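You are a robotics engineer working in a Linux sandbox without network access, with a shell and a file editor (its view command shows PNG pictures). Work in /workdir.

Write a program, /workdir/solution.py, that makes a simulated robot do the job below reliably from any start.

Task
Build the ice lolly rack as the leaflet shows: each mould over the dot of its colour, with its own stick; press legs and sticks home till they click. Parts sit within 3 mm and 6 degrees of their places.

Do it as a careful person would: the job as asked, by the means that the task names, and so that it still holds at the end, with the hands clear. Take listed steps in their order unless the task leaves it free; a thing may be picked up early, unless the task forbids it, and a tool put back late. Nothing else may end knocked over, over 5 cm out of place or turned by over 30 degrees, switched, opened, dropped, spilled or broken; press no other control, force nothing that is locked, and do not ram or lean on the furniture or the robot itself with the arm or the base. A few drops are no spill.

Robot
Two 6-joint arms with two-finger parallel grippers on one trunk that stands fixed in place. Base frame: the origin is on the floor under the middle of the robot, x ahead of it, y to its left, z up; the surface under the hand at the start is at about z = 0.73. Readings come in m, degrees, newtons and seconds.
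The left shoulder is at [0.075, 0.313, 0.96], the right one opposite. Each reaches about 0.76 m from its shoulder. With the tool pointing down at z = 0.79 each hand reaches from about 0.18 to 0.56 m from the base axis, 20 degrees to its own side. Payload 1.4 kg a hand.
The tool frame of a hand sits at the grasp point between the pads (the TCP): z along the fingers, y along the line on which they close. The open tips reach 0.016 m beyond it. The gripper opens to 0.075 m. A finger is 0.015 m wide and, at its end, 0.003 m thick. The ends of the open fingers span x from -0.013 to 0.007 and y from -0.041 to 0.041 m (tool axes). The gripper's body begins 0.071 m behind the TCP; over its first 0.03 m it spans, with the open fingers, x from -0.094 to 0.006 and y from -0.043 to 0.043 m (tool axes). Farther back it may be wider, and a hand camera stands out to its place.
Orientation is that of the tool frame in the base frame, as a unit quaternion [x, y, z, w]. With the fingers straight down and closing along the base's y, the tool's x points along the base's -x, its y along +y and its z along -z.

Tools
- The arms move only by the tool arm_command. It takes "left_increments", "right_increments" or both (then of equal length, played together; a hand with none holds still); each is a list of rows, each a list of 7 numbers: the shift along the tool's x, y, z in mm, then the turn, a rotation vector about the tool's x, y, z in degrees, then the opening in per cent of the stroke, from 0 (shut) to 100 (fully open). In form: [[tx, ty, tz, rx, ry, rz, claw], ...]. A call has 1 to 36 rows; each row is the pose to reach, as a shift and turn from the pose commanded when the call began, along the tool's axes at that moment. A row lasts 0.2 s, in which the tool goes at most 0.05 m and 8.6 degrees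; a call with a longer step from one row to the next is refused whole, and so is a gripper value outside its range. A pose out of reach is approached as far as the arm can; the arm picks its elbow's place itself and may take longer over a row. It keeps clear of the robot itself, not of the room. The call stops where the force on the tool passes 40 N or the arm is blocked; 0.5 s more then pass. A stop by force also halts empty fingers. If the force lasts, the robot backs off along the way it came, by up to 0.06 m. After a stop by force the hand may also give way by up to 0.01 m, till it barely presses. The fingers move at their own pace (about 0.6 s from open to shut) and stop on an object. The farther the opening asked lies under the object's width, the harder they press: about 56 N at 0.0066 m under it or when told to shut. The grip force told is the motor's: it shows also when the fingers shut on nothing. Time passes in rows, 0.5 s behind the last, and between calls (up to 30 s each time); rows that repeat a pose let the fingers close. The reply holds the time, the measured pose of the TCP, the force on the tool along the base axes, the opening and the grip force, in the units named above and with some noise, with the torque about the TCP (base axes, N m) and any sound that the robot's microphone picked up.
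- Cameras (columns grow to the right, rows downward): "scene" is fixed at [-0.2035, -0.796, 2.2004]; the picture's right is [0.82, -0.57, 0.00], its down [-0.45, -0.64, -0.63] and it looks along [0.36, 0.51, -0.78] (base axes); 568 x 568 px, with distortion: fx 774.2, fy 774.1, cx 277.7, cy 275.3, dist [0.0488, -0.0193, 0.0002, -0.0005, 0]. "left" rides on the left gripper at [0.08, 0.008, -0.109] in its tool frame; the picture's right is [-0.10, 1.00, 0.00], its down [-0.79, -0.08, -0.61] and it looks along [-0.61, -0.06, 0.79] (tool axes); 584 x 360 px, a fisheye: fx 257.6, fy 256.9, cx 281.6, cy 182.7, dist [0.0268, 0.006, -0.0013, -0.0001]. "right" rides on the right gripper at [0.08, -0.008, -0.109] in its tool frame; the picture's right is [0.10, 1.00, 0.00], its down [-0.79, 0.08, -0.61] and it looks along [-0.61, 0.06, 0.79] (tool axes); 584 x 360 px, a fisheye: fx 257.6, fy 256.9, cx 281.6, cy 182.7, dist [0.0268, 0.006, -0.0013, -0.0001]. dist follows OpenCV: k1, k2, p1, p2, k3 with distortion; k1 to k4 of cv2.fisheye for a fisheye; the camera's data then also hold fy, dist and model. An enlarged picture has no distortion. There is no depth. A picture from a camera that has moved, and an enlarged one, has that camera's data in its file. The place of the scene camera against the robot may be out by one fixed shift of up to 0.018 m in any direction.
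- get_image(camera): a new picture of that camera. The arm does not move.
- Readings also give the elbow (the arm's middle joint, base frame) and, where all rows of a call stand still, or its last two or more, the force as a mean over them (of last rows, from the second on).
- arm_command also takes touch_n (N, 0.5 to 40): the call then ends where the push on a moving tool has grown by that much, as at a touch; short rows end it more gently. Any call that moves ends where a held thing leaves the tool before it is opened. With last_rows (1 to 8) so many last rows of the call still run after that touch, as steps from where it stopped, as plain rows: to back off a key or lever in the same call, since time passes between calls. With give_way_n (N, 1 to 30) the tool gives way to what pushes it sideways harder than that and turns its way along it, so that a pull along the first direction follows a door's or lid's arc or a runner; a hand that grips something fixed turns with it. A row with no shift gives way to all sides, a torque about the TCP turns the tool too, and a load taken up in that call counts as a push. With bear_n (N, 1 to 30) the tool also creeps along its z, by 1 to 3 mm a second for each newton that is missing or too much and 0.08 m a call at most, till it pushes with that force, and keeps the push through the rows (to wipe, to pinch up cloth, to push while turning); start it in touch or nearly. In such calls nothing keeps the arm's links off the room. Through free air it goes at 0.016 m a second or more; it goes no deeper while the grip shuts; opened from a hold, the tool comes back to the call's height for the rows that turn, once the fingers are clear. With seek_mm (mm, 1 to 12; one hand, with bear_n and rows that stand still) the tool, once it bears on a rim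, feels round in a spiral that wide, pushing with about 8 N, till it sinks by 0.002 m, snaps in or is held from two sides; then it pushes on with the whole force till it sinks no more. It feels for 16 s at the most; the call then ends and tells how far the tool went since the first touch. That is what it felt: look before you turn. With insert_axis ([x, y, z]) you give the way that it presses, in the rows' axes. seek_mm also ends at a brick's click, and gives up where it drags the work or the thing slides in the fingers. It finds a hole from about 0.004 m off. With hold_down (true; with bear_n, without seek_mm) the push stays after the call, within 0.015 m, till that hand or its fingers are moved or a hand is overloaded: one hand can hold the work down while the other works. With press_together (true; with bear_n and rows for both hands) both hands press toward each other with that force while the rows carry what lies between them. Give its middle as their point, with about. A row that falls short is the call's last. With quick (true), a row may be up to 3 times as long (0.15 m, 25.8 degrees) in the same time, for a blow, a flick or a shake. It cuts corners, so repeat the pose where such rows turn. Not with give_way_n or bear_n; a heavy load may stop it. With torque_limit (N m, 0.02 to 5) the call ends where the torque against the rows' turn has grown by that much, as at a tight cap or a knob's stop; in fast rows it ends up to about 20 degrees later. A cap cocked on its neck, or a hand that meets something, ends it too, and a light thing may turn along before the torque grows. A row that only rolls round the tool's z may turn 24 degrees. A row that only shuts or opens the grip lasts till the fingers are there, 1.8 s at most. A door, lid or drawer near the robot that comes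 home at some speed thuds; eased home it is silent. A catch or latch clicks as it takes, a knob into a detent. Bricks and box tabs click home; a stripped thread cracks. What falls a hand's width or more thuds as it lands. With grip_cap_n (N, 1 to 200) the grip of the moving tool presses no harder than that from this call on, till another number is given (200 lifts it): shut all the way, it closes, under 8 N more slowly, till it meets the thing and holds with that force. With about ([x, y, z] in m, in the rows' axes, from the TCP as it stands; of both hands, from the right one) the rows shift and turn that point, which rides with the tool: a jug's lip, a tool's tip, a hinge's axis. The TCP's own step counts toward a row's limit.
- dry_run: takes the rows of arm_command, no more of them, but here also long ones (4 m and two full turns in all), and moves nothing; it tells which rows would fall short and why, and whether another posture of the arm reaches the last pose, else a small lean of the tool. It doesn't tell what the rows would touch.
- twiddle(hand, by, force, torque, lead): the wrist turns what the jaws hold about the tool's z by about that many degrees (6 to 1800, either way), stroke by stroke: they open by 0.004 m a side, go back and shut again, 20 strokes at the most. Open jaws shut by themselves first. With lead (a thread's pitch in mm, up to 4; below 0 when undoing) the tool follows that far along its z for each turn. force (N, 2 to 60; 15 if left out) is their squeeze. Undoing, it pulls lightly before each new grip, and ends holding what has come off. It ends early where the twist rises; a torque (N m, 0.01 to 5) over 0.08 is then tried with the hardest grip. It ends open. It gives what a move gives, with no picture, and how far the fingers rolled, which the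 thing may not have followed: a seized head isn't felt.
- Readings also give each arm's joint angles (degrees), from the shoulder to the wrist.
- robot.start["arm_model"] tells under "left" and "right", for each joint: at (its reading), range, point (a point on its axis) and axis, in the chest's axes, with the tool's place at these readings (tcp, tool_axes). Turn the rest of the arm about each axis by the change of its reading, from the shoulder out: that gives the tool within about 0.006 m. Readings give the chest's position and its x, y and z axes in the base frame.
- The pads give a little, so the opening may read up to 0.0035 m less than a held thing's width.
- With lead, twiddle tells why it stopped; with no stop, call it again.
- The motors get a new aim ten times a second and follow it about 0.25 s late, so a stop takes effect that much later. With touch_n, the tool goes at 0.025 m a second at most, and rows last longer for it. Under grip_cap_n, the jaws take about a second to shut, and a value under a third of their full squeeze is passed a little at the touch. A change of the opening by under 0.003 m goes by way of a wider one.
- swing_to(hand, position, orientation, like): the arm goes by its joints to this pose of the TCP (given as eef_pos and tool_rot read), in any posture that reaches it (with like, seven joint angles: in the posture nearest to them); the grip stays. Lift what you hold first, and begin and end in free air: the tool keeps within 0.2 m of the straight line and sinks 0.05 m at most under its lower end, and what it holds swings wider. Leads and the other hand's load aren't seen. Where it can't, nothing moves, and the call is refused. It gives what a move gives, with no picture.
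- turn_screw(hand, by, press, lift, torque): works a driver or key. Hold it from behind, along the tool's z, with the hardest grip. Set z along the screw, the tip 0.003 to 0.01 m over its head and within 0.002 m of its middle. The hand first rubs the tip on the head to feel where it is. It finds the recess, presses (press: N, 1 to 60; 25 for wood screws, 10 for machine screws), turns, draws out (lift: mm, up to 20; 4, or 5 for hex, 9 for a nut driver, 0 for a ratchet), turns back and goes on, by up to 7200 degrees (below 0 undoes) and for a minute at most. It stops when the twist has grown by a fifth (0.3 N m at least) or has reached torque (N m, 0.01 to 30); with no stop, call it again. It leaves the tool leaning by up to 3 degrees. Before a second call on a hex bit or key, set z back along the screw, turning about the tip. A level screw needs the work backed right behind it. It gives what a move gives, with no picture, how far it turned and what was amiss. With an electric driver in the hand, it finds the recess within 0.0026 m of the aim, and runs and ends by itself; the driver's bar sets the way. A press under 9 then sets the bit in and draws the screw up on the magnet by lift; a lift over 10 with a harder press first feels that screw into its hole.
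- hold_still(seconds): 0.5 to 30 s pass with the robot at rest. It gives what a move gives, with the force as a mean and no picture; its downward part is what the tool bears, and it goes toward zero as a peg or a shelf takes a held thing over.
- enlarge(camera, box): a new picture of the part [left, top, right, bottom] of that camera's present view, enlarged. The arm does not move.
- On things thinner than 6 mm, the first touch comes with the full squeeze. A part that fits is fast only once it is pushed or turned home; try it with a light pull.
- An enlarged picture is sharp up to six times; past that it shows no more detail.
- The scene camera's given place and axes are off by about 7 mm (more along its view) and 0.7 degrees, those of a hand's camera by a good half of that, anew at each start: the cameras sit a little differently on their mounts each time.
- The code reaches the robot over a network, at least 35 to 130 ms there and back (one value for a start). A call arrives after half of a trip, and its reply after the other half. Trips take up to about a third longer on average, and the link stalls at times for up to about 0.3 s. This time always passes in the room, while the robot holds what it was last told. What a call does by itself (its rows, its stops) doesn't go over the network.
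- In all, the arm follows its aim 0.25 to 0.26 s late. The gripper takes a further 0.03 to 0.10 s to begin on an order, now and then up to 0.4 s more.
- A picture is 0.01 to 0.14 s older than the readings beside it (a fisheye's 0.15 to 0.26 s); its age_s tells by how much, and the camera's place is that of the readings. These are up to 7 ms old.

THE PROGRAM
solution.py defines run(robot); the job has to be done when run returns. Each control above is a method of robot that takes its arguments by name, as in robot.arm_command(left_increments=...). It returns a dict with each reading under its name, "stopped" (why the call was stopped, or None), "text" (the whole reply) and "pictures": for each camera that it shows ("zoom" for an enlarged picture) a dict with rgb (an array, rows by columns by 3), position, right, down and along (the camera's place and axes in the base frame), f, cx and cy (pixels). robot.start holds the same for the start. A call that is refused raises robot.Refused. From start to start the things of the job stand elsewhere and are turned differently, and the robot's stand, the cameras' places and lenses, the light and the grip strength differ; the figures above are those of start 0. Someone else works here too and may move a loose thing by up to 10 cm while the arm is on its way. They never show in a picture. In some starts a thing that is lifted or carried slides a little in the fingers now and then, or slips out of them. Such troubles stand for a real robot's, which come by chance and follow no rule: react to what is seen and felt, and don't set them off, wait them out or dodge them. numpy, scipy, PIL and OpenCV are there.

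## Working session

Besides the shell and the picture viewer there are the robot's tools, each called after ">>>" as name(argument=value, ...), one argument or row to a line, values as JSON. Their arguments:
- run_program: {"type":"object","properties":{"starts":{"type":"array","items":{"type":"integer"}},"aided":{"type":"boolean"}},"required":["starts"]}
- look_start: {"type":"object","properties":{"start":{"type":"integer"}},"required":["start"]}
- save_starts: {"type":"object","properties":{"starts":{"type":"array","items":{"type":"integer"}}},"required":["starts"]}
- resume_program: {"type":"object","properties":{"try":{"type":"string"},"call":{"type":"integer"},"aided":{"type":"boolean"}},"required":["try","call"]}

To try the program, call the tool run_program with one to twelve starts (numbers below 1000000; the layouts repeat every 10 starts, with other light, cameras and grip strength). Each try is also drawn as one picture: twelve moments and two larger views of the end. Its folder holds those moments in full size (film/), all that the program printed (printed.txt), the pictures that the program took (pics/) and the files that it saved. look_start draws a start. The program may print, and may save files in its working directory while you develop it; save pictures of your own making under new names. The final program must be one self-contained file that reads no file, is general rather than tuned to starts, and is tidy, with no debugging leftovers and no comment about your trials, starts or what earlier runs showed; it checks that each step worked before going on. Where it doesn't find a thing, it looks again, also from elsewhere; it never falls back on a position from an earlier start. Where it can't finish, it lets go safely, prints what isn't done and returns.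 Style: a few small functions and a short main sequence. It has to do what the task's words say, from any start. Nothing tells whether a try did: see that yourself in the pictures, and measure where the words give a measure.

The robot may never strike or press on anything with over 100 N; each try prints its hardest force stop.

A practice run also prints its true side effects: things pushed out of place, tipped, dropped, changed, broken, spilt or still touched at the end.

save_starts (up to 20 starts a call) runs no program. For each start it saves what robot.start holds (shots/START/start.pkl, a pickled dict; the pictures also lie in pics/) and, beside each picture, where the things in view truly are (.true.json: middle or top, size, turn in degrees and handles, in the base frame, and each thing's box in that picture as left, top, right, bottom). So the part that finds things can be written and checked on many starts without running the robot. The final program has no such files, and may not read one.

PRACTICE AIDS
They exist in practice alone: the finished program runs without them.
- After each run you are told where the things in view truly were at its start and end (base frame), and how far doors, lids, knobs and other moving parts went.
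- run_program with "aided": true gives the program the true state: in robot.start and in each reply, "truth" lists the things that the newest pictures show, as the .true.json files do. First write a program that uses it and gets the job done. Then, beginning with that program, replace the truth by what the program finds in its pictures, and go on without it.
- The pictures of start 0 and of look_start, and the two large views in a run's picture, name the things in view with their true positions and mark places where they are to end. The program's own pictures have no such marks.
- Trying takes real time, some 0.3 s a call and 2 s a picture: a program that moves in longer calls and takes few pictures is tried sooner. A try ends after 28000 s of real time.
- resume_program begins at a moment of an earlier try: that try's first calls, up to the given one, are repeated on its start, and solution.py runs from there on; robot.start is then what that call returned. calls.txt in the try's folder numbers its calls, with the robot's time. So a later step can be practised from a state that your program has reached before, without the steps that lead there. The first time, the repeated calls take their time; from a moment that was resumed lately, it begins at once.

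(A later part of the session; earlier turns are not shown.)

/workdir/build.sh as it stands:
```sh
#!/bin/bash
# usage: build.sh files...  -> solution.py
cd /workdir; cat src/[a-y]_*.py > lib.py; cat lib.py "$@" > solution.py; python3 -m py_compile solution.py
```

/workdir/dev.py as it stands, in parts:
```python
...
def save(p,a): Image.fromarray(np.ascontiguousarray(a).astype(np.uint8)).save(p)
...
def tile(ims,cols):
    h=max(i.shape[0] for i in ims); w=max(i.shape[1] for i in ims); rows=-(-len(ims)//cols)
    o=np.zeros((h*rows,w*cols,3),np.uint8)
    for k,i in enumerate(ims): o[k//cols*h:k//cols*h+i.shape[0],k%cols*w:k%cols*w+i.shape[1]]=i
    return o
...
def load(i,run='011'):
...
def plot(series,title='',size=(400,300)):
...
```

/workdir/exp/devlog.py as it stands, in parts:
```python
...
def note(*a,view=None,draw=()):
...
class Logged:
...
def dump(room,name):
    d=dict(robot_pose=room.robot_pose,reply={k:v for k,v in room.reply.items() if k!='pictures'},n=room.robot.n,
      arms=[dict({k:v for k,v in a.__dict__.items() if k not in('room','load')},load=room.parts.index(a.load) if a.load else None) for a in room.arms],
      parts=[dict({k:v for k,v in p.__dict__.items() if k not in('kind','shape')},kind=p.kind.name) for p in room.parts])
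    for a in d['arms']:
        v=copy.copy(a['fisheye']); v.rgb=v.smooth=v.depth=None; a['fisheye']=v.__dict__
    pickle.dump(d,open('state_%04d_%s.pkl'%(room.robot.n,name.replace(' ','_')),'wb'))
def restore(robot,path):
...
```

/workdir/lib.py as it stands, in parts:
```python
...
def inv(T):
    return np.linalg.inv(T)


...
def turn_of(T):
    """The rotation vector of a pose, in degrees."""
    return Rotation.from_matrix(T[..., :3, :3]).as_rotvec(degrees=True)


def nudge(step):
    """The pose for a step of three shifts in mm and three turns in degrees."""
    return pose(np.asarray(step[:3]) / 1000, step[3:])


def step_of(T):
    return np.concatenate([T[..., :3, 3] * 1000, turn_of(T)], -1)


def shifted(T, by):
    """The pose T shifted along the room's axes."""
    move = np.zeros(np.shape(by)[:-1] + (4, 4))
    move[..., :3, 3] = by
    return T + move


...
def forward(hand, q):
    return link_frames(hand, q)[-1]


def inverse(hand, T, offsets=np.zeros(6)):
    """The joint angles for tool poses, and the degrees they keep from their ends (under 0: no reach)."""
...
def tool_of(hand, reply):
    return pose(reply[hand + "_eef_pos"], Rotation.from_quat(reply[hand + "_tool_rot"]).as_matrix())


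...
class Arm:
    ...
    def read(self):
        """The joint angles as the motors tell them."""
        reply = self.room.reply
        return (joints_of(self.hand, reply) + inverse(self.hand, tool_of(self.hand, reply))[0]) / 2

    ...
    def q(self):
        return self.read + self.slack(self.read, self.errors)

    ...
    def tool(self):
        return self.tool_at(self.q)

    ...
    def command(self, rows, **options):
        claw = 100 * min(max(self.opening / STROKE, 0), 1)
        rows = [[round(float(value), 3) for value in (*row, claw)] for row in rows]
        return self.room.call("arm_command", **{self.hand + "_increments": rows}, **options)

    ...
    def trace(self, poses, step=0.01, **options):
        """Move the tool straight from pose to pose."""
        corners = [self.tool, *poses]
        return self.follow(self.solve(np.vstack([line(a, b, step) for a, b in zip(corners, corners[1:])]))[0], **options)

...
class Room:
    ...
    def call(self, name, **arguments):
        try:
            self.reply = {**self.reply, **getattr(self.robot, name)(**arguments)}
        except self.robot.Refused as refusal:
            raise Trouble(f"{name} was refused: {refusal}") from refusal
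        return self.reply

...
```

View /workdir/v/a.png

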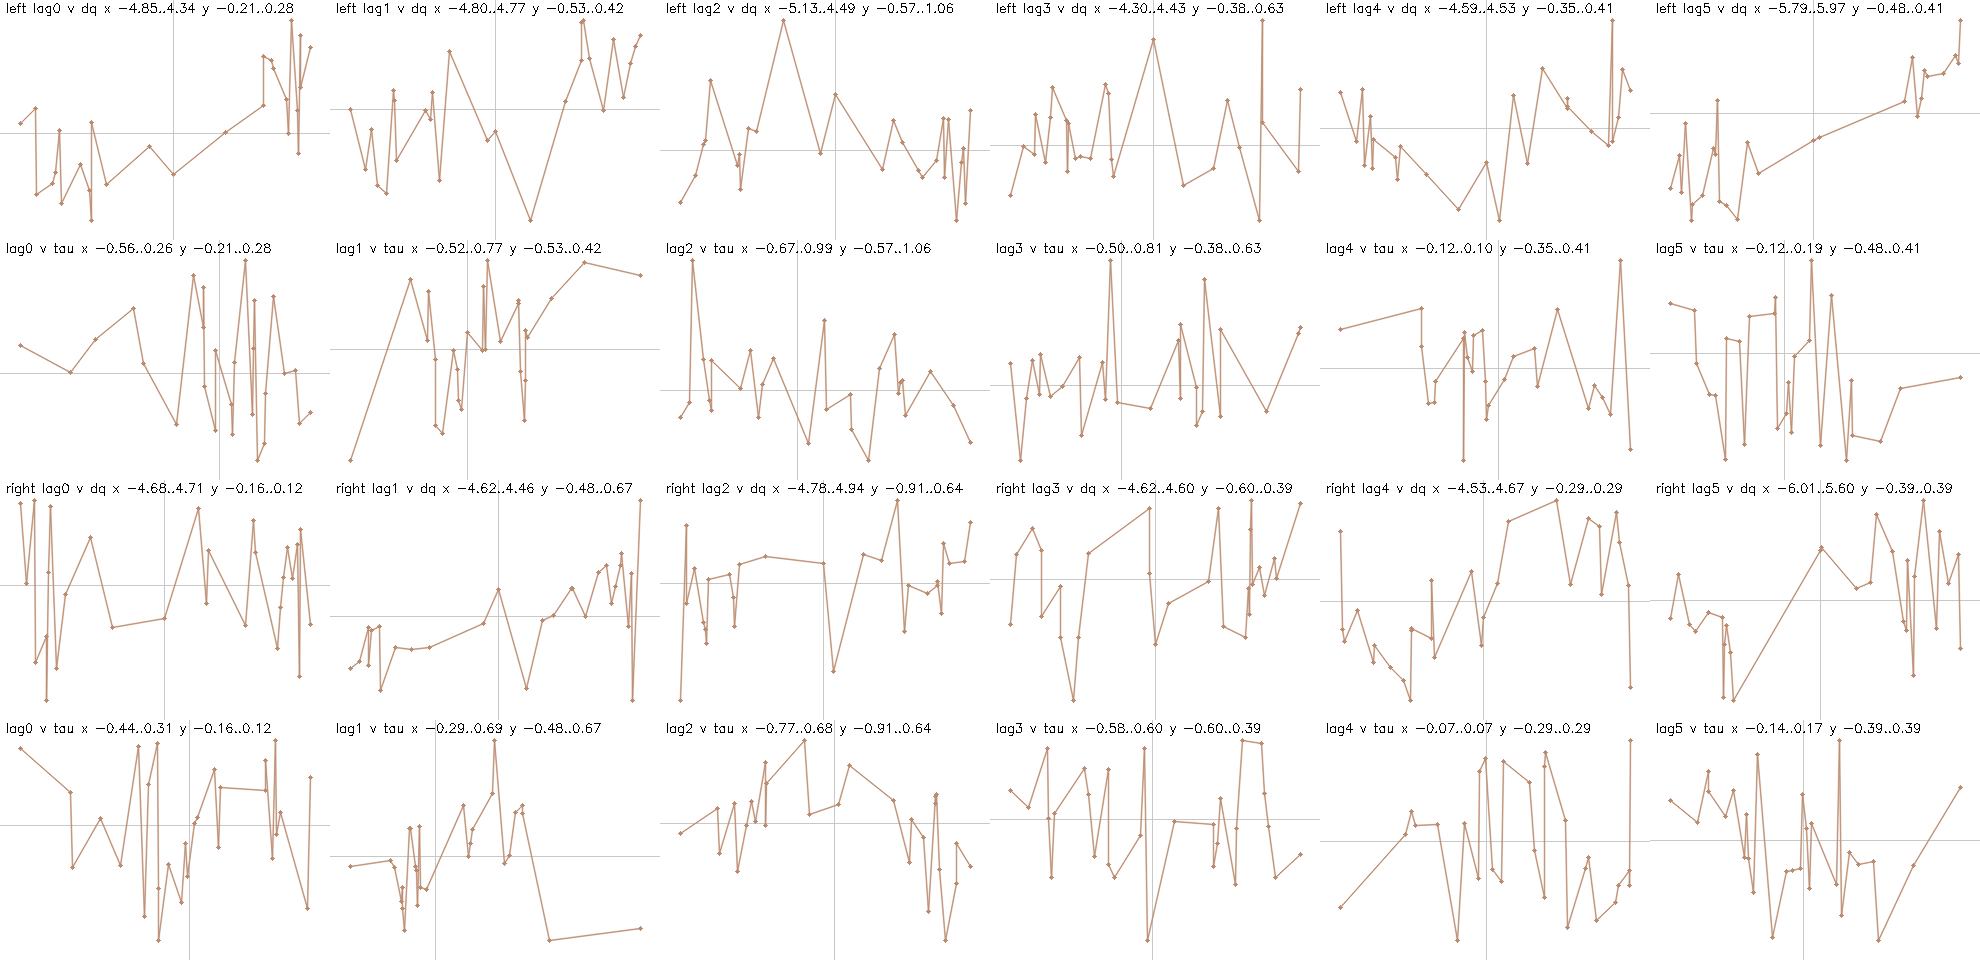

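```bash
cd /workdir; cat > exp/e6.py <<'E'
def run(robot):
    room=restore(Logged(robot),'/workdir/runs/013_start7/state_0207_above_leg.pkl'); arm=room.arms[0]
    arm.trace([shifted(arm.tool,.04*Z)]); room.call('hold_still',seconds=1)
    log=[]; qc=arm.read.copy(); rd=lambda: inverse('left',tool_of('left',room.reply))[0]
    def go(dq,n,rest,tag):
        nonlocal qc
        way=[qc+dq*(k+1)/n for k in range(n)]+[qc+dq]*rest
        arm.command(step_of(inv(forward('left',qc))@forward('left',np.array(way)))); qc=qc+dq
        log.append((tag,qc.copy(),rd(),room.reply['left_force'],room.reply['left_torque']))
    s=np.array([1,1,-1,1,1,1.])
    for size,n,rest,tag in ((.05,1,0,'a'),(.15,1,1,'b'),(.4,1,1,'c'),(.4,6,0,'d'),(1.2,8,0,'e')):
        for sign in [1]*5+[-1]*10+[1]*5+[-1,1,-1,1]: go(s*size*sign,n,rest,tag)
    pickle.dump(log,open('log.pkl','wb'))
E
./build.sh exp/devlog.py exp/e6.py
```

```text
(no output)
```

>>> resume_program(
  try="013_start7",
  call=207,
)

```text
start 7: the program ran to its end; ended at 517 s after 122 calls; force stops 0; side effects: lolly leg0 is still touched; picture: runs/014_start7/film.png
truly, at the start (base frame, m): drip pan middle [0.376, -0.415, 0.752], turned 85.0 degrees; rack plate middle [0.28, -0.01, 0.756], turned -90.0 degrees; lolly mould middle [0.299, 0.206, 0.781], turned 94.0 degrees; lolly mould middle [0.584, 0.318, 0.77], turned 89.0 degrees; lolly mould middle [0.525, -0.129, 0.781], turned 139.0 degrees; lolly mould middle [0.25, 0.317, 0.781], turned 132.0 degrees; lolly mould middle [0.392, 0.39, 0.781], turned 38.0 degrees; lolly mould middle [0.511, 0.014, 0.781], turned 26.0 degrees; rack leg middle [0.325, 0.325, 0.791], turned -90.0 degrees; rack leg middle [0.325, 0.245, 0.791], turned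 -90.0 degrees; lolly stick middle [0.556, -0.507, 0.747], turned 50.0 degrees; lolly stick middle [0.297, -0.284, 0.758], turned 174.0 degrees; lolly stick middle [0.25, -0.364, 0.758], turned 92.0 degrees; lolly stick middle [0.399, -0.247, 0.758], turned -141.0 degrees; lolly stick middle [0.459, -0.265, 0.758], turned 59.0 degrees; lolly stick middle [0.569, -0.394, 0.752], turned 179.0 degrees
truly, at the end (base frame, m): drip pan middle [0.406, -0.01, 0.758], turned 90.0 degrees; rack plate middle [0.28, -0.01, 0.756], turned -90.0 degrees; lolly mould middle [0.299, 0.206, 0.781], turned 94.0 degrees; lolly mould middle [0.584, 0.318, 0.77], turned 89.0 degrees; lolly mould middle [0.525, -0.129, 0.781], turned 139.0 degrees; lolly mould middle [0.25, 0.317, 0.781], turned 132.0 degrees; lolly mould middle [0.392, 0.39, 0.781], turned 38.0 degrees; lolly mould middle [0.511, 0.014, 0.781], turned 26.0 degrees; rack leg middle [0.401, -0.145, 0.846], turned -90.0 degrees; rack leg middle [0.325, 0.245, 0.791], turned -90.0 degrees; lolly stick middle [0.556, -0.507, 0.747], turned 50.0 degrees; lolly stick middle [0.297, -0.284, 0.758], turned 174.0 degrees; lolly stick middle [0.25, -0.364, 0.758], turned 92.0 degrees; lolly stick middle [0.399, -0.247, 0.758], turned -141.0 degrees; lolly stick middle [0.459, -0.265, 0.758], turned 59.0 degrees; lolly stick middle [0.569, -0.394, 0.752], turned 179.0 degrees
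```

```bash
cd /workdir; cat > t23.py <<'E'
from t21 import *
L=pickle.load(open('runs/014_start7/log.pkl','rb')); ims=[]
for tag in 'abcde':
    l=[x for x in L if x[0]==tag]; c=np.array([x[1] for x in l]); q=np.array([x[2] for x in l])
    for j in range(6): ims.append(plot([(np.arange(len(c)),c[:,j]-L[0][1][j]),(np.arange(len(c)),q[:,j]-L[0][1][j])],f'{tag} j{j}',(320,200)))
save('v/a.png',tile(ims,6))
E
python3 t23.py
```

```text
(no output)
```

View /workdir/v/a.png

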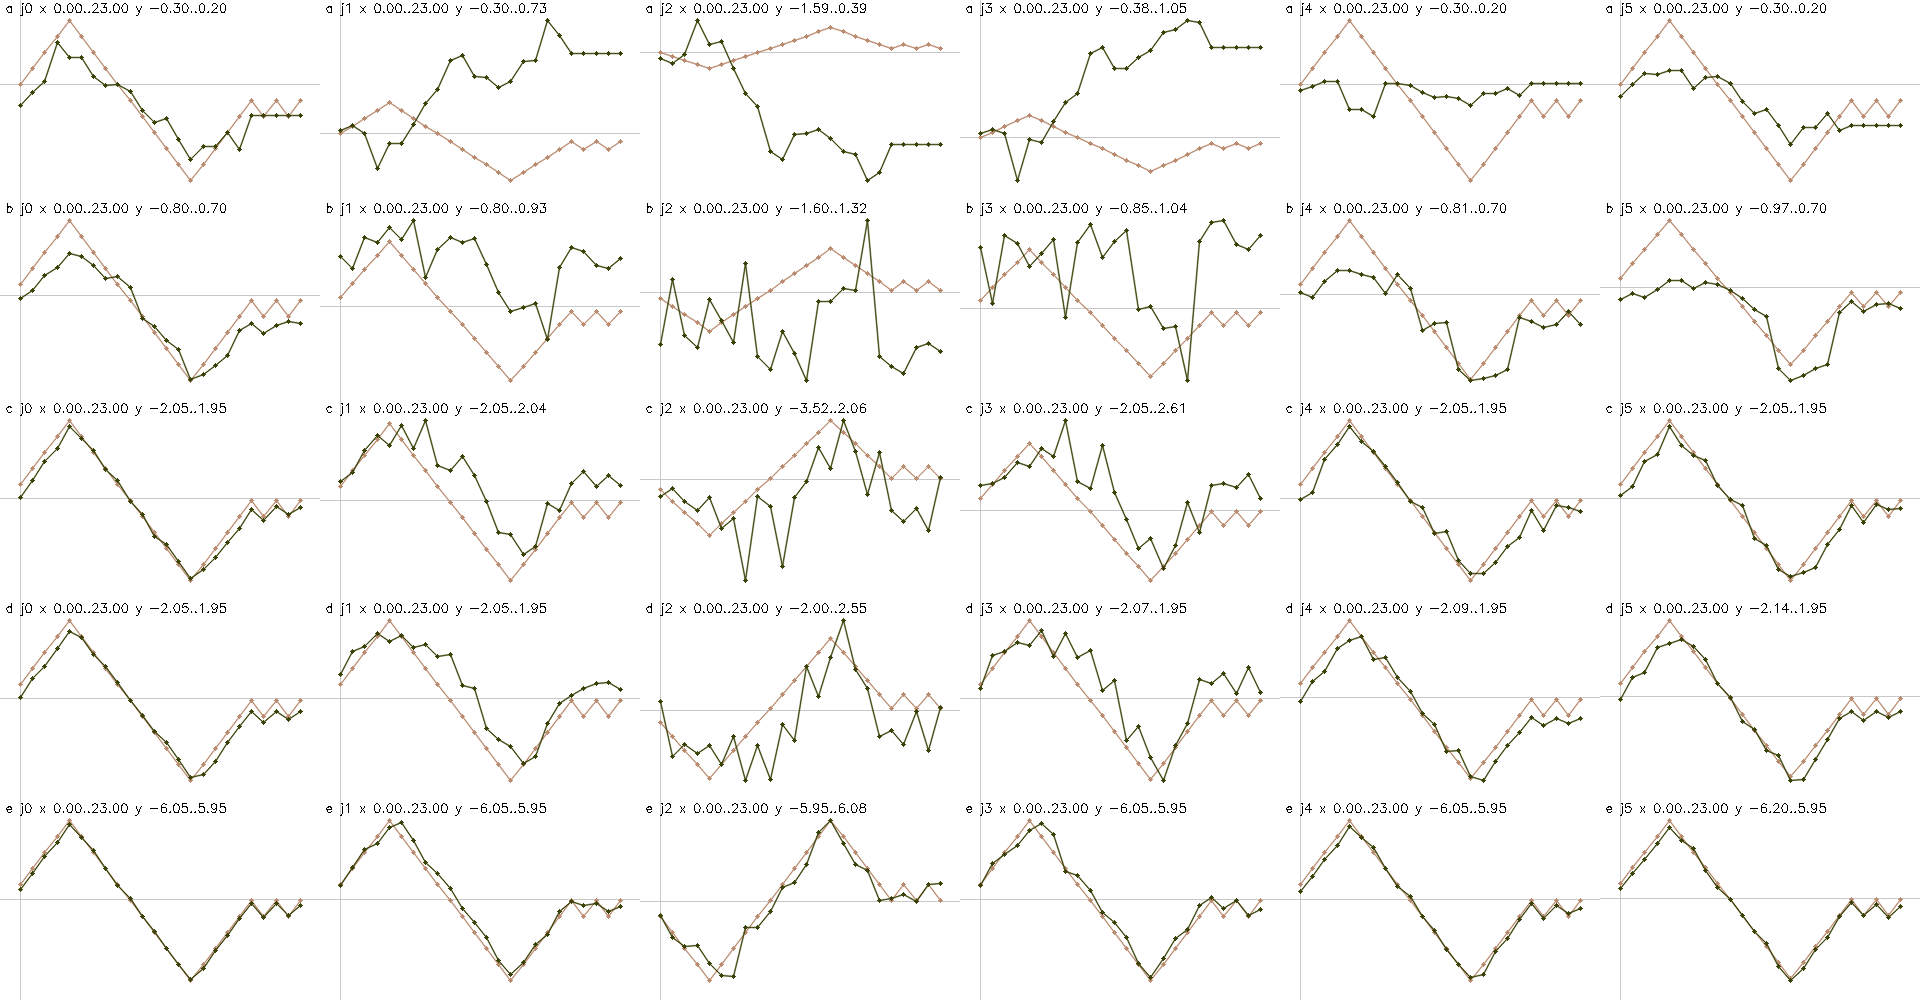

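```bash
cd /workdir; cat > t23.py <<'E'
from t21 import *
L=pickle.load(open('runs/014_start7/log.pkl','rb')); ims=[]
for tag in 'abcde':
    l=[x for x in L if x[0]==tag]; c=forward('left',np.array([x[1] for x in l])); q=forward('left',np.array([x[2] for x in l])); n=np.arange(len(c))
    e=(q-c)[:,:3,3]*1e3; r=turn_of(q@inv(c)); F=np.array([x[3] for x in l])
    print(tag,e.mean(0),e.std(0),r.std(0),F.std(0))
    for j in range(3): ims.append(plot([(n,(c-c[0])[:,j,3]*1e3),(n,(q-c[0])[:,j,3]*1e3)],f'{tag} xyz{j}',(320,200)))
    for j in range(3): ims.append(plot([(n,e[:,j]),(n,F[:,j]/5)],f'{tag} err,F/5 {j}',(320,200)))
save('v/a.png',tile(ims,6))
E
python3 t23.py
```

```text
a [-0.17 -0.21  0.45] [0.41 0.32 0.37] [0.09 0.19 0.08] [2.89 3.28 0.42]
b [-1.12  0.13 -1.93] [0.89 0.75 1.92] [0.17 0.12 0.18] [3.07 3.53 0.76]
c [-1.25  0.24 -2.34] [0.99 0.87 2.43] [0.23 0.25 0.15] [5.   5.41 0.91]
d [-1.18  0.05 -1.87] [0.91 0.93 2.34] [0.22 0.25 0.15] [4.51 5.28 0.68]
e [-1.31  0.24 -2.17] [0.96 0.93 2.62] [0.22 0.32 0.16] [5.83 6.72 1.1 ]
```

View /workdir/v/a.png

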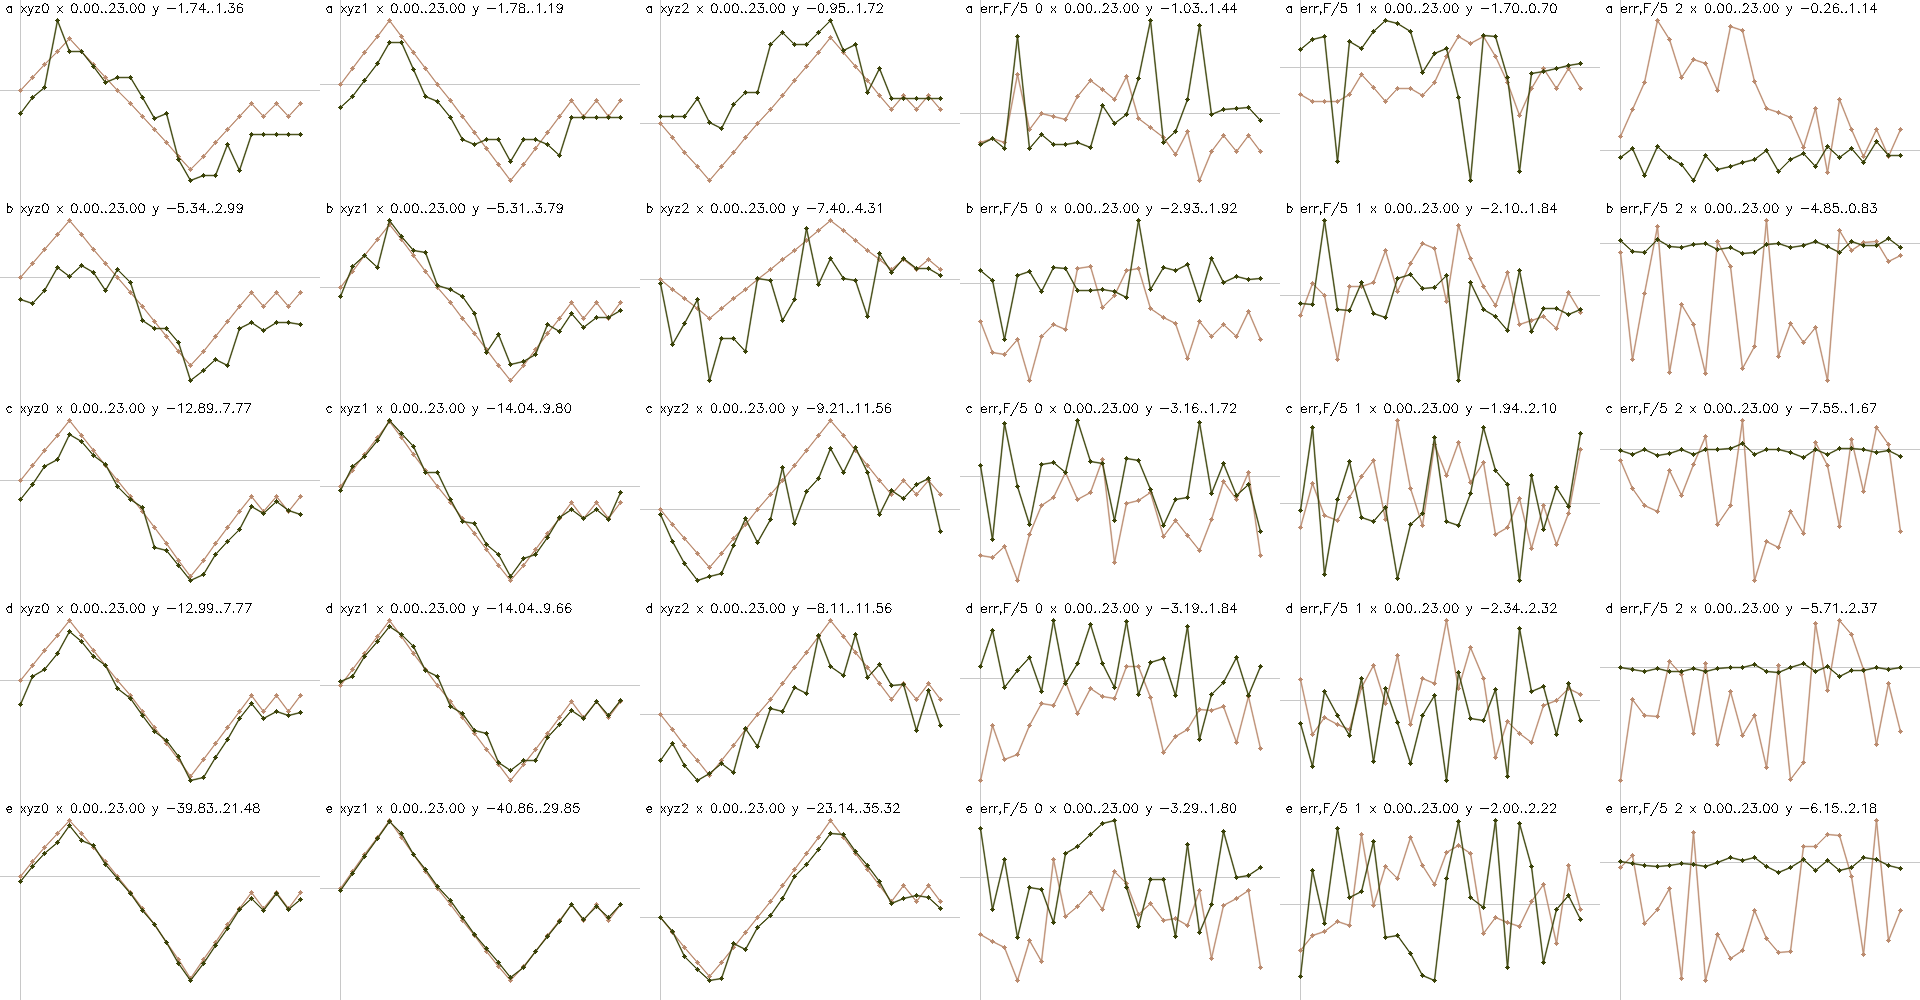

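```bash
cd /workdir; cat > exp/e6.py <<'E'
def run(robot):
    room=restore(Logged(robot),'/workdir/runs/013_start7/state_0207_above_leg.pkl'); arm=room.arms[0]
    arm.trace([shifted(arm.tool,.04*Z)]); T0=arm.tool
    def show(tag): note(tag,(arm.tool-T0)[:3,3]*1e3,turn_of(arm.tool@inv(T0)),room.reply['left_force'],arm.read)
    for dy in (0,.27):
        arm.trace([shifted(T0,dy*Y)]); show('arrive')
        for k in range(5): room.call('hold_still',seconds=.5); show(' hold')
        for step in (3,-3,3):
            arm.command([[0,0,step,0,0,0]]); show('step')
            for k in range(4): room.call('hold_still',seconds=.5); show(' hold')
        arm.command([[0,0,-3,0,0,0]]); show('step')
        for k in range(4): arm.command([np.zeros(6)]); show(' zero')
        for sg in (1,-1):
            for k in range(5): arm.command([[0,0,sg*.3*(i+1),0,0,0] for i in range(10)]); show(' slow')
E
./build.sh exp/devlog.py exp/e6.py
```

```text
(no output)
```

>>> resume_program(
  try="013_start7",
  call=207,
)

```text
start 7: the program ran to its end; ended at 460 s after 74 calls; force stops 0; side effects: lolly leg0 is still touched; picture: runs/015_start7/film.png
truly, at the start (base frame, m): drip pan middle [0.376, -0.415, 0.752], turned 85.0 degrees; rack plate middle [0.28, -0.01, 0.756], turned -90.0 degrees; lolly mould middle [0.299, 0.206, 0.781], turned 94.0 degrees; lolly mould middle [0.584, 0.318, 0.77], turned 89.0 degrees; lolly mould middle [0.525, -0.129, 0.781], turned 139.0 degrees; lolly mould middle [0.25, 0.317, 0.781], turned 132.0 degrees; lolly mould middle [0.392, 0.39, 0.781], turned 38.0 degrees; lolly mould middle [0.511, 0.014, 0.781], turned 26.0 degrees; rack leg middle [0.325, 0.325, 0.791], turned -90.0 degrees; rack leg middle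 [0.325, 0.245, 0.791], turned -90.0 degrees; lolly stick middle [0.556, -0.507, 0.747], turned 50.0 degrees; lolly stick middle [0.297, -0.284, 0.758], turned 174.0 degrees; lolly stick middle [0.25, -0.364, 0.758], turned 92.0 degrees; lolly stick middle [0.399, -0.247, 0.758], turned -141.0 degrees; lolly stick middle [0.459, -0.265, 0.758], turned 59.0 degrees; lolly stick middle [0.569, -0.394, 0.752], turned 179.0 degrees
truly, at the end (base frame, m): drip pan middle [0.406, -0.01, 0.758], turned 90.0 degrees; rack plate middle [0.28, -0.01, 0.756], turned -90.0 degrees; lolly mould middle [0.299, 0.206, 0.781], turned 94.0 degrees; lolly mould middle [0.584, 0.318, 0.77], turned 89.0 degrees; lolly mould middle [0.525, -0.129, 0.781], turned 139.0 degrees; lolly mould middle [0.25, 0.317, 0.781], turned 132.0 degrees; lolly mould middle [0.392, 0.39, 0.781], turned 38.0 degrees; lolly mould middle [0.511, 0.014, 0.781], turned 26.0 degrees; rack leg middle [0.405, 0.123, 0.846], turned -90.0 degrees; rack leg middle [0.325, 0.245, 0.791], turned -90.0 degrees; lolly stick middle [0.556, -0.507, 0.747], turned 50.0 degrees; lolly stick middle [0.297, -0.284, 0.758], turned 174.0 degrees; lolly stick middle [0.25, -0.364, 0.758], turned 92.0 degrees; lolly stick middle [0.399, -0.247, 0.758], turned -141.0 degrees; lolly stick middle [0.459, -0.265, 0.758], turned 59.0 degrees; lolly stick middle [0.569, -0.394, 0.752], turned 179.0 degrees
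```

```bash
cd /workdir; cat runs/015_start7/log.txt
```

```text
#209 t349 arrive [ 0.05 -0.    0.15] [-0.  0. -0.] [-1.5, 1.6, -0.9] [-50.52  64.82  34.42  57.95  17.94  33.12] 
#210 t350  hold [ 0.05 -0.    0.15] [-0.  0. -0.] [-2.3, 2.4, -1.0] [-50.52  64.82  34.42  57.95  17.94  33.12] 
#211 t351  hold [ 0.05 -0.    0.15] [-0.  0. -0.] [-1.7, 3.2, 0.0] [-50.52  64.82  34.42  57.95  17.94  33.12] 
#212 t352  hold [ 0.05 -0.    0.15] [-0.  0. -0.] [-1.6, 1.6, -0.2] [-50.52  64.82  34.42  57.95  17.94  33.12] 
#213 t354  hold [ 0.05 -0.    0.15] [-0.  0. -0.] [-1.6, 1.8, -0.4] [-50.52  64.82  34.42  57.95  17.94  33.12] 
#214 t355  hold [ 0.05 -0.05  0.15] [ 0.  0. -0.] [-2.0, 1.9, -0.6] [-50.52  64.84  34.38  57.98  17.94  33.11] 
#215 t356 step [ 0.13 -1.21 -0.94] [-0.04 -0.03 -0.05] [-1.4, 1.4, -0.8] [-50.59  65.25  33.83  58.06  17.93  33.09] 
#216 t357  hold [ 0.13 -1.21 -0.94] [-0.04 -0.03 -0.05] [-0.6, 1.5, -0.1] [-50.59  65.25  33.83  58.06  17.93  33.09] 
#217 t358  hold [ 0.13 -1.21 -0.94] [-0.04 -0.03 -0.05] [-0.9, 1.9, -0.4] [-50.59  65.25  33.83  58.06  17.93  33.09] 
#218 t359  hold [ 0.13 -1.21 -0.99] [-0.04 -0.03 -0.05] [-1.2, 2.4, -0.5] [-50.59  65.25  33.84  58.04  17.93  33.09] 
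#219 t360  hold [ 0.08 -1.2  -0.99] [-0.04 -0.03 -0.05] [-0.9, 1.3, -0.1] [-50.6   65.23  33.89  58.02  17.93  33.09] 
#220 t361 step [-0.02 -0.65 -0.32] [ 0.08  0.   -0.05] [1.5, -1.6, 0.7] [-50.58  65.25  33.66  58.35  17.89  33.12] 
#221 t362  hold [ 0.37 -0.37 -0.42] [ 0.04  0.04 -0.01] [0.1, -0.3, -0.3] [-50.51  65.23  33.73  58.29  17.95  33.13] 
#222 t363  hold [ 0.32 -0.37 -0.42] [ 0.04  0.04 -0.01] [0.5, -0.1, -0.7] [-50.52  65.21  33.77  58.27  17.95  33.12] 
#223 t364  hold [ 0.32 -0.36 -0.47] [ 0.04  0.04 -0.01] [0.2, -0.1, 0.3] [-50.52  65.21  33.78  58.26  17.95  33.12] 
#224 t365  hold [ 0.32 -0.36 -0.47] [ 0.04  0.04 -0.01] [1.1, 0.1, -0.9] [-50.52  65.21  33.78  58.26  17.95  33.12] 
#225 t366 step [ 0.13 -1.28 -1.02] [-0.04 -0.03 -0.05] [-0.8, 2.4, -0.3] [-50.6   65.28  33.79  58.07  17.93  33.09] 
#226 t367  hold [ 0.   -1.12 -1.06] [ 0.   -0.   -0.05] [-1.6, 1.3, 0.1] [-50.6   65.28  33.79  58.12  17.93  33.09] 
#227 t368  hold [ 0.   -1.17 -1.06] [ 0.   -0.   -0.05] [-0.8, 1.4, -0.3] [-50.6   65.3   33.74  58.14  17.93  33.08] 
#228 t369  hold [ 0.   -1.17 -1.06] [ 0.   -0.   -0.05] [-2.0, 1.4, -0.1] [-50.6   65.3   33.74  58.14  17.93  33.08] 
#229 t370  hold [-0.05 -1.16 -1.06] [ 0.   -0.   -0.05] [-1.0, 0.5, 0.7] [-50.6   65.28  33.78  58.12  17.92  33.08] 
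#230 t371 step [ 0.21 -0.21 -1.15] [ 0.16  0.07 -0.01] [2.7, -1.7, 0.3] [-50.53  65.36  33.62  58.38  17.9   33.13] 
#231 t372  zero [-0.18 -0.5  -1.27] [ 0.12  0.11 -0.07] [1.3, -1.7, -0.3] [-50.57  65.34  33.69  58.33  17.96  33.13] 
#232 t373  zero [-0.23 -0.5  -1.27] [ 0.12  0.11 -0.07] [1.2, -1.4, -0.5] [-50.57  65.32  33.74  58.3   17.96  33.13] 
#233 t374  zero [-0.23 -0.5  -1.27] [ 0.12  0.11 -0.07] [1.3, -0.9, 0.1] [-50.57  65.32  33.74  58.3   17.96  33.13] 
#234 t375  zero [-0.23 -0.5  -1.27] [ 0.12  0.11 -0.07] [1.8, -1.5, 0.6] [-50.57  65.32  33.74  58.3   17.96  33.13] 
#235 t377  slow [-0.22 -1.04 -2.66] [ 0.08  0.07 -0.06] [1.5, -1.2, -0.3] [-50.61  65.36  33.97  57.95  17.93  33.08] 
#236 t380  slow [ 0.67 -2.15 -4.13] [-0.01  0.03  0.04] [5.0, -6.2, 1.1] [-50.61  65.9   33.28  57.99  17.92  32.98] 
#237 t382  slow [ 0.41 -4.31 -5.58] [-0.11 -0.07 -0.05] [-2.1, 2.7, 0.0] [-50.78  66.44  32.56  58.    17.88  32.9 ] 
#238 t385  slow [ 0.57 -6.43 -8.63] [-0.23 -0.08 -0.1 ] [-1.9, 2.7, 0.2] [-50.89  67.16  31.86  57.85  17.93  32.82] 
#239 t388  slow [ 0.48 -7.63 -9.92] [-0.23 -0.14 -0.09] [0.5, 0.1, -0.1] [-50.99  67.58  31.33  57.9   17.84  32.72] 
#240 t390  slow [  0.14  -6.21 -11.11] [ 0.01  0.15 -0.03] [0.7, -1.5, 0.8] [-50.91  67.66  31.37  58.15  17.93  32.73] 
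#241 t393  slow [ -1.1   -4.05 -11.02] [ 0.29  0.31 -0.06] [-2.0, 1.0, -1.7] [-50.88  66.94  32.71  57.87  17.9   32.8 ] 
#242 t396  slow [ -1.41  -2.33 -10.46] [ 0.48  0.49 -0.02] [0.4, 0.6, -1.0] [-50.79  66.68  33.06  58.06  17.94  32.86] 
#243 t398  slow [-1.71 -1.78 -8.72] [0.56 0.5  0.06] [2.2, -2.4, 0.1] [-50.79  66.52  32.97  58.37  17.88  32.79] 
#244 t401  slow [-2.29 -0.07 -5.69] [0.6  0.53 0.11] [-2.8, 2.0, -1.5] [-50.72  65.69  33.9   58.32  17.89  32.81] 
#246 t408 arrive [  0.91 269.31   0.19] [-0.28 -0.27  0.21] [4.5, -1.6, -1.3] [-23.03  23.99 105.69  36.93  24.77  61.18] 
#247 t409  hold [  0.86 269.36   0.09] [-0.28 -0.27  0.21] [1.3, -1.3, -1.1] [-23.02  23.99 105.72  36.91  24.77  61.18] 
#248 t410  hold [  0.86 269.36   0.09] [-0.28 -0.27  0.21] [0.6, -0.4, 0.1] [-23.02  23.99 105.72  36.91  24.77  61.18] 
#249 t411  hold [  0.86 269.36   0.14] [-0.28 -0.27  0.21] [0.8, -0.5, -0.2] [-23.02  23.98 105.71  36.92  24.77  61.18] 
#250 t412  hold [  0.86 269.36   0.14] [-0.28 -0.27  0.21] [0.2, -1.1, -2.0] [-23.02  23.98 105.71  36.92  24.77  61.18] 
#251 t414  hold [  0.86 269.41   0.14] [-0.28 -0.27  0.21] [1.8, -0.9, -0.5] [-23.02  23.98 105.72  36.92  24.77  61.19] 
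#252 t414 step [  1.68 268.42   0.07] [-0.43 -0.5   0.14] [1.7, -1.2, -0.5] [-23.08  24.01 105.72  36.61  24.82  61.18] 
#253 t416  hold [  1.73 268.32   0.12] [-0.42 -0.51  0.1 ] [0.3, -0.3, -1.4] [-23.1   24.03 105.69  36.64  24.81  61.21] 
#254 t417  hold [  1.46 268.5   -0.15] [-0.4  -0.46  0.1 ] [0.8, -0.4, -0.1] [-23.09  24.03 105.75  36.63  24.81  61.22] 
#255 t418  hold [  1.41 268.5   -0.15] [-0.4  -0.46  0.1 ] [0.4, -0.7, -0.1] [-23.1   24.02 105.76  36.63  24.81  61.22] 
#256 t419  hold [  1.41 268.5   -0.15] [-0.4  -0.46  0.1 ] [0.5, 0.2, -0.4] [-23.1   24.02 105.76  36.63  24.81  61.22] 
#257 t420 step [  1.49 268.99   0.2 ] [-0.41 -0.45  0.19] [0.0, 0.0, -1.8] [-23.02  23.96 105.77  36.68  24.82  61.2 ] 
#258 t421  hold [  1.35 269.42   0.1 ] [-0.34 -0.36  0.22] [-0.4, -0.2, -2.4] [-22.97  23.99 105.72  36.81  24.8   61.22] 
#259 t422  hold [  1.35 269.42   0.15] [-0.34 -0.36  0.22] [0.8, -1.2, -0.7] [-22.97  23.99 105.72  36.82  24.8   61.22] 
#260 t423  hold [  1.35 269.42   0.15] [-0.34 -0.36  0.22] [0.5, -0.8, -1.1] [-22.97  23.99 105.72  36.82  24.8   61.22] 
#261 t424  hold [  1.35 269.42   0.15] [-0.34 -0.36  0.22] [0.0, -0.8, 0.6] [-22.97  23.99 105.72  36.82  24.8   61.22] 
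#262 t425 step [  2.12 268.28   0.18] [-0.48 -0.59  0.1 ] [-0.8, 0.0, -0.1] [-23.07  24.01 105.7   36.54  24.83  61.23] 
#263 t426  hold [  2.12 268.23   0.16] [-0.53 -0.62  0.16] [0.0, 0.0, 0.0] [-23.07  23.97 105.78  36.44  24.85  61.17] 
#264 t427  hold [  2.12 268.23   0.16] [-0.53 -0.62  0.16] [-1.3, 0.3, -0.4] [-23.07  23.97 105.78  36.44  24.85  61.17] 
#265 t428  hold [  2.12 268.23   0.17] [-0.49 -0.58  0.15] [0.1, -0.4, -0.2] [-23.08  24.01 105.71  36.52  24.84  61.18] 
#266 t429  hold [  2.12 268.23   0.17] [-0.49 -0.58  0.15] [-0.5, -0.1, 0.3] [-23.08  24.01 105.71  36.52  24.84  61.18] 
#267 t430 step [  1.3  269.22   0.2 ] [-0.34 -0.36  0.22] [1.0, 0.4, -0.9] [-23.01  23.99 105.71  36.82  24.79  61.19] 
#268 t431  zero [  1.3  269.84   0.18] [-0.33 -0.33  0.22] [0.8, -0.7, -1.0] [-22.92  23.97 105.73  36.88  24.8   61.28] 
#269 t432  zero [  1.35 269.89   0.19] [-0.33 -0.33  0.22] [0.1, -0.8, -0.9] [-22.91  23.98 105.72  36.89  24.8   61.29] 
#270 t433  zero [  1.35 269.89   0.19] [-0.33 -0.33  0.22] [1.3, 0.6, -1.5] [-22.91  23.98 105.72  36.89  24.8   61.29] 
#271 t434  zero [  1.35 269.89   0.19] [-0.33 -0.33  0.22] [0.7, -0.1, -0.3] [-22.91  23.98 105.72  36.89  24.8   61.29] 
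#272 t436  slow [  1.83 269.03   0.15] [-0.41 -0.47  0.14] [-0.1, -0.5, -0.5] [-22.99  24.01 105.69  36.71  24.83  61.28] 
#273 t439  slow [  2.22 267.99  -1.45] [-0.5  -0.69  0.21] [-1.2, 0.8, 0.3] [-23.12  24.11 105.99  36.    24.79  61.07] 
#274 t441  slow [  3.1  266.09  -3.8 ] [-0.58 -0.8   0.13] [-3.0, 0.1, 0.6] [-23.33  24.53 105.97  35.4   24.79  60.92] 
#275 t444  slow [  3.13 264.65  -5.78] [-0.68 -0.8   0.17] [0.6, 0.9, -0.4] [-23.49  24.8  106.11  34.87  24.85  60.69] 
#276 t447  slow [  2.78 263.43  -9.04] [-0.63 -0.73  0.11] [-1.2, 1.3, 1.0] [-23.7   25.21 106.31  34.28  24.8   60.54] 
#277 t449  slow [  2.   264.42  -8.97] [-0.53 -0.48  0.16] [0.9, -0.1, -0.3] [-23.6   25.19 106.29  34.6   24.82  60.58] 
#278 t452  slow [  0.87 265.84  -8.16] [-0.37 -0.15  0.17] [0.5, -0.2, -0.7] [-23.48  25.1  106.19  35.23  24.83  60.71] 
#279 t454  slow [  0.27 266.77  -5.96] [-0.35 -0.12  0.18] [0.2, -0.9, -1.5] [-23.38  24.73 106.16  35.68  24.84  60.81] 
#280 t457  slow [  0.37 268.06  -3.83] [-0.3  -0.07  0.17] [-0.6, -0.2, -2.6] [-23.2   24.51 105.94  36.28  24.84  61.01] 
#281 t460  slow [  0.45 269.31  -1.14] [-0.35 -0.17  0.19] [0.4, -0.8, -1.5] [-23.01  24.1  105.88  36.71  24.88  61.19] 
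```

```bash
cd /workdir; cat > exp/e6.py <<'E'
def run(robot):
    room=restore(Logged(robot),'/workdir/runs/013_start7/state_0207_above_leg.pkl'); arm=room.arms[0]
    arm.trace([shifted(arm.tool,.05*Z)]); T0=arm.tool
    for dy in (.27,0):
        arm.trace([shifted(T0,dy*Y)]); room.call('hold_still',seconds=.5)
        down=-tool_of('left',room.reply)[2,:3]
        for tag,d,n in (('z',[0,0,2,0,0,0],5),('z+rot',[0,0,2,.05,.05,.05],5),('z+rot.3',[0,0,2,.3,.3,.3],5),('x',[2,0,0,0,0,0],5),('y',[0,2,0,0,0,0],5),('down',[*(2*down),0,0,0],5),('down1',[*(2*down),0,0,0],1),('rz',[0,0,0,0,0,.5],3)):
            C=tool_of('left',room.reply); E=[]
            for sg in [1]*4+[-1]*4:
                rows=[sg*np.array(d)*(i+1)/n for i in range(n)]; arm.command(rows); C=C@nudge(rows[-1])
                E.append(step_of(inv(C)@tool_of('left',room.reply)))
            E=np.array(E); note(dy,tag,'\n',E.T[[0,1,2,5]].round(1))
E
./build.sh exp/devlog.py exp/e6.py
```

```text
(no output)
```

>>> resume_program(
  try="013_start7",
  call=207,
)

```text
start 7: the program ran to its end; ended at 555 s after 135 calls; force stops 0; side effects: lolly leg0 is still touched; picture: runs/016_start7/film.png
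truly, at the start (base frame, m): drip pan middle [0.376, -0.415, 0.752], turned 85.0 degrees; rack plate middle [0.28, -0.01, 0.756], turned -90.0 degrees; lolly mould middle [0.299, 0.206, 0.781], turned 94.0 degrees; lolly mould middle [0.584, 0.318, 0.77], turned 89.0 degrees; lolly mould middle [0.525, -0.129, 0.781], turned 139.0 degrees; lolly mould middle [0.25, 0.317, 0.781], turned 132.0 degrees; lolly mould middle [0.392, 0.39, 0.781], turned 38.0 degrees; lolly mould middle [0.511, 0.014, 0.781], turned 26.0 degrees; rack leg middle [0.325, 0.325, 0.791], turned -90.0 degrees; rack leg middle [0.325, 0.245, 0.791], turned -90.0 degrees; lolly stick middle [0.556, -0.507, 0.747], turned 50.0 degrees; lolly stick middle [0.297, -0.284, 0.758], turned 174.0 degrees; lolly stick middle [0.25, -0.364, 0.758], turned 92.0 degrees; lolly stick middle [0.399, -0.247, 0.758], turned -141.0 degrees; lolly stick middle [0.459, -0.265, 0.758], turned 59.0 degrees; lolly stick middle [0.569, -0.394, 0.752], turned 179.0 degrees
truly, at the end (base frame, m): drip pan middle [0.406, -0.01, 0.758], turned 90.0 degrees; rack plate middle [0.28, -0.01, 0.756], turned -90.0 degrees; lolly mould middle [0.584, 0.318, 0.77], turned 89.0 degrees; lolly mould middle [0.525, -0.129, 0.781], turned 139.0 degrees; lolly mould middle [0.25, 0.317, 0.781], turned 132.0 degrees; lolly mould middle [0.392, 0.39, 0.781], turned 38.0 degrees; rack leg middle [0.406, -0.144, 0.859], turned -90.0 degrees; rack leg middle [0.325, 0.245, 0.791], turned -90.0 degrees; lolly stick middle [0.556, -0.507, 0.747], turned 50.0 degrees; lolly stick middle [0.297, -0.284, 0.758], turned 174.0 degrees; lolly stick middle [0.25, -0.364, 0.758], turned 92.0 degrees; lolly stick middle [0.399, -0.247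, 0.758], turned -141.0 degrees; lolly stick middle [0.459, -0.265, 0.758], turned 59.0 degrees; lolly stick middle [0.569, -0.394, 0.752], turned 179.0 degrees; lolly rack foot middle [0.405, -0.01, 0.749], turned -90.0 degrees; lolly mould parts board middle [0.39, -0.01, 0.768], turned -90.0 degrees
```

```bash
cd /workdir; cat runs/016_start7/log.txt
```

```text
#219 t370 0.27 z 
 [[-0.2 -0.3 -0.4 -0.7 -0.2  0.6  1.4  1.6]
 [ 0.6  0.7  1.   1.4  1.2  0.5 -0.1 -1.1]
 [-1.7 -2.2 -3.6 -3.9 -2.2 -0.7  0.5  1.3]
 [ 0.1  0.3  0.3  0.3  0.3  0.1 -0.1 -0. ]] 
#227 t383 0.27 z+rot 
 [[-1.  -1.3 -1.6 -2.2 -1.9 -1.3 -0.6  0.1]
 [ 0.6  1.   1.8  2.5  2.4  1.7  0.8  0.1]
 [-1.6 -3.6 -4.8 -5.7 -3.9 -1.9 -0.9 -0.4]
 [ 0.1  0.   0.1  0.2  0.2  0.1  0.1 -0. ]] 
#235 t396 0.27 z+rot.3 
 [[-1.1 -2.1 -1.4 -2.1 -1.7 -1.  -1.8 -0.7]
 [ 0.   0.7  1.1  1.  -0.   1.3  1.5  0.9]
 [-1.1 -3.4 -3.9 -3.8 -0.9 -0.5 -0.9  0.2]
 [-0.1  0.1 -0.1  0.   0.3  0.1  0.2  0.1]] 
#243 t409 0.27 x 
 [[-0.2 -0.9 -0.6 -0.   1.3  2.1  2.4  1.7]
 [ 0.4  0.4  0.2  0.2 -0.3 -0.2  0.   0. ]
 [-1.4 -1.3 -1.5 -1.1 -0.8 -1.  -1.5 -1.8]
 [ 0.  -0.1 -0.1 -0.1 -0.1  0.   0.   0. ]] 
#251 t422 0.27 y 
 [[-0.9 -1.7 -1.9 -2.6 -2.5 -1.5 -1.  -0.7]
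 [-0.2  0.8  0.   0.1  1.8  1.1  1.4  1.8]
 [-1.2 -1.9 -1.4 -1.3 -1.2  0.2  0.5  0.4]
 [ 0.1 -0.1 -0.1 -0.1  0.1  0.  -0.  -0.2]] 
#259 t435 0.27 down 
 [[-0.2 -0.6 -1.2 -2.2 -1.   0.2  0.6  1.6]
 [-0.8 -1.1 -1.2 -0.7 -0.8 -1.6 -3.  -2.4]
 [-0.5 -0.8 -1.4 -2.4 -0.9  0.6  1.   1.4]
 [ 0.   0.2  0.2  0.3  0.2  0.2  0.1 -0.1]] 
#267 t442 0.27 down1 
 [[-1.2 -3.1 -3.5 -4.2 -2.7 -1.7 -0.8 -0.3]
 [ 0.4  1.3  1.4  1.4  1.3  1.2  0.1 -0.1]
 [-1.5 -2.9 -3.5 -4.  -2.7 -1.8 -0.6  0.1]
 [ 0.   0.2  0.3  0.4  0.3  0.2  0.   0. ]] 
#275 t452 0.27 rz 
 [[-1.5 -1.8 -1.1 -2.3 -2.3 -2.4 -2.5 -2.6]
 [ 1.   0.5  1.1  0.6  0.6  0.1  0.8  0.3]
 [-1.5 -1.2 -2.  -2.  -2.1 -2.  -2.6 -2.4]
 [-0.1  0.  -0.1 -0.2  0.3  0.4  0.5  0.5]] 
#286 t473 0 z 
 [[-4.4 -4.6 -4.4 -3.  -0.5 -1.7  0.4 -1.3]
 [ 1.3  1.6  0.7  0.6 -0.3 -0.1 -0.5 -1.4]
 [-4.  -5.1 -4.8 -3.2  0.3 -0.   1.8  1.2]
 [ 0.3  0.3  0.3  0.2  0.   0.  -0.   0. ]] 
#294 t486 0 z+rot 
 [[-3.7 -1.9 -2.5 -3.4 -2.6  1.2 -1.   1.1]
 [ 1.7  1.4  1.8  1.9  1.9  0.8  0.9  0.3]
 [-5.6 -4.3 -5.3 -5.7 -3.5  0.6 -2.1  0.6]
 [ 0.2  0.1  0.   0.1  0.  -0.1 -0.  -0.1]] 
#302 t499 0 z+rot.3 
 [[-5.6 -3.4  0.4  3.8  3.2  1.   4.1 -4.3]
 [ 1.4  1.4  0.5 -1.4 -0.6  0.2 -1.7  0.7]
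 [-5.8 -5.  -1.8 -0.8  2.1  0.6  2.  -4.5]
 [ 0.4 -0.1 -0.4 -0.4 -0.1 -0.2 -0.1  0.3]] 
#310 t512 0 x 
 [[ 3.1  3.9  3.8  4.7  0.4  0.6  0.4  0.3]
 [-0.8 -1.2 -1.9 -1.7  0.  -0.1  0.8  1.3]
 [ 4.1  4.1  4.8  4.4 -0.6 -0.5 -0.6 -0.6]
 [-0.3 -0.4 -0.3 -0.3  0.   0.1  0.1  0.2]] 
#318 t525 0 y 
 [[-0.1 -0.1 -0.3 -0.2  3.6  4.4  4.9  4.9]
 [-0.7 -1.4 -1.9 -2.8 -1.8 -1.1 -0.4 -0.3]
 [-0.3  0.2  0.2  0.5  4.6  4.7  4.8  4.1]
 [-0.1 -0.2 -0.2 -0.1 -0.4 -0.4 -0.4 -0.4]] 
#326 t538 0 down 
 [[-0.9 -2.8 -2.1 -1.2 -0.6 -1.5 -4.  -3.3]
 [-0.5  0.4 -0.2  0.  -0.3 -0.2  0.3 -0.2]
 [-0.1 -1.8 -1.  -0.2  1.2 -0.3 -3.5 -3.4]
 [ 0.1  0.2  0.1  0.   0.   0.1  0.3  0.2]] 
#334 t545 0 down1 
 [[ 1.8  3.7  3.4  2.8 -0.1 -1.7 -1.9  0.3]
 [-0.5 -0.8 -1.  -0.6  0.  -0.   0.5  0. ]
 [ 2.4  4.6  4.   2.9  0.2 -1.5 -1.3  0.2]
 [-0.2 -0.2 -0.2 -0.1 -0.   0.2  0.1 -0. ]] 
#342 t555 0 rz 
 [[-0.4  0.8  2.3  1.3  0.3  2.  -1.4 -0.9]
 [-0.1 -0.7 -0.6  0.  -0.9 -0.8 -0.1 -0.2]
 [-0.3  2.5  3.7  2.3  2.4  2.4 -0.7  0.3]
 [-0.5 -0.4 -0.7 -0.4 -0.1 -0.2 -0.1 -0.1]] 
```

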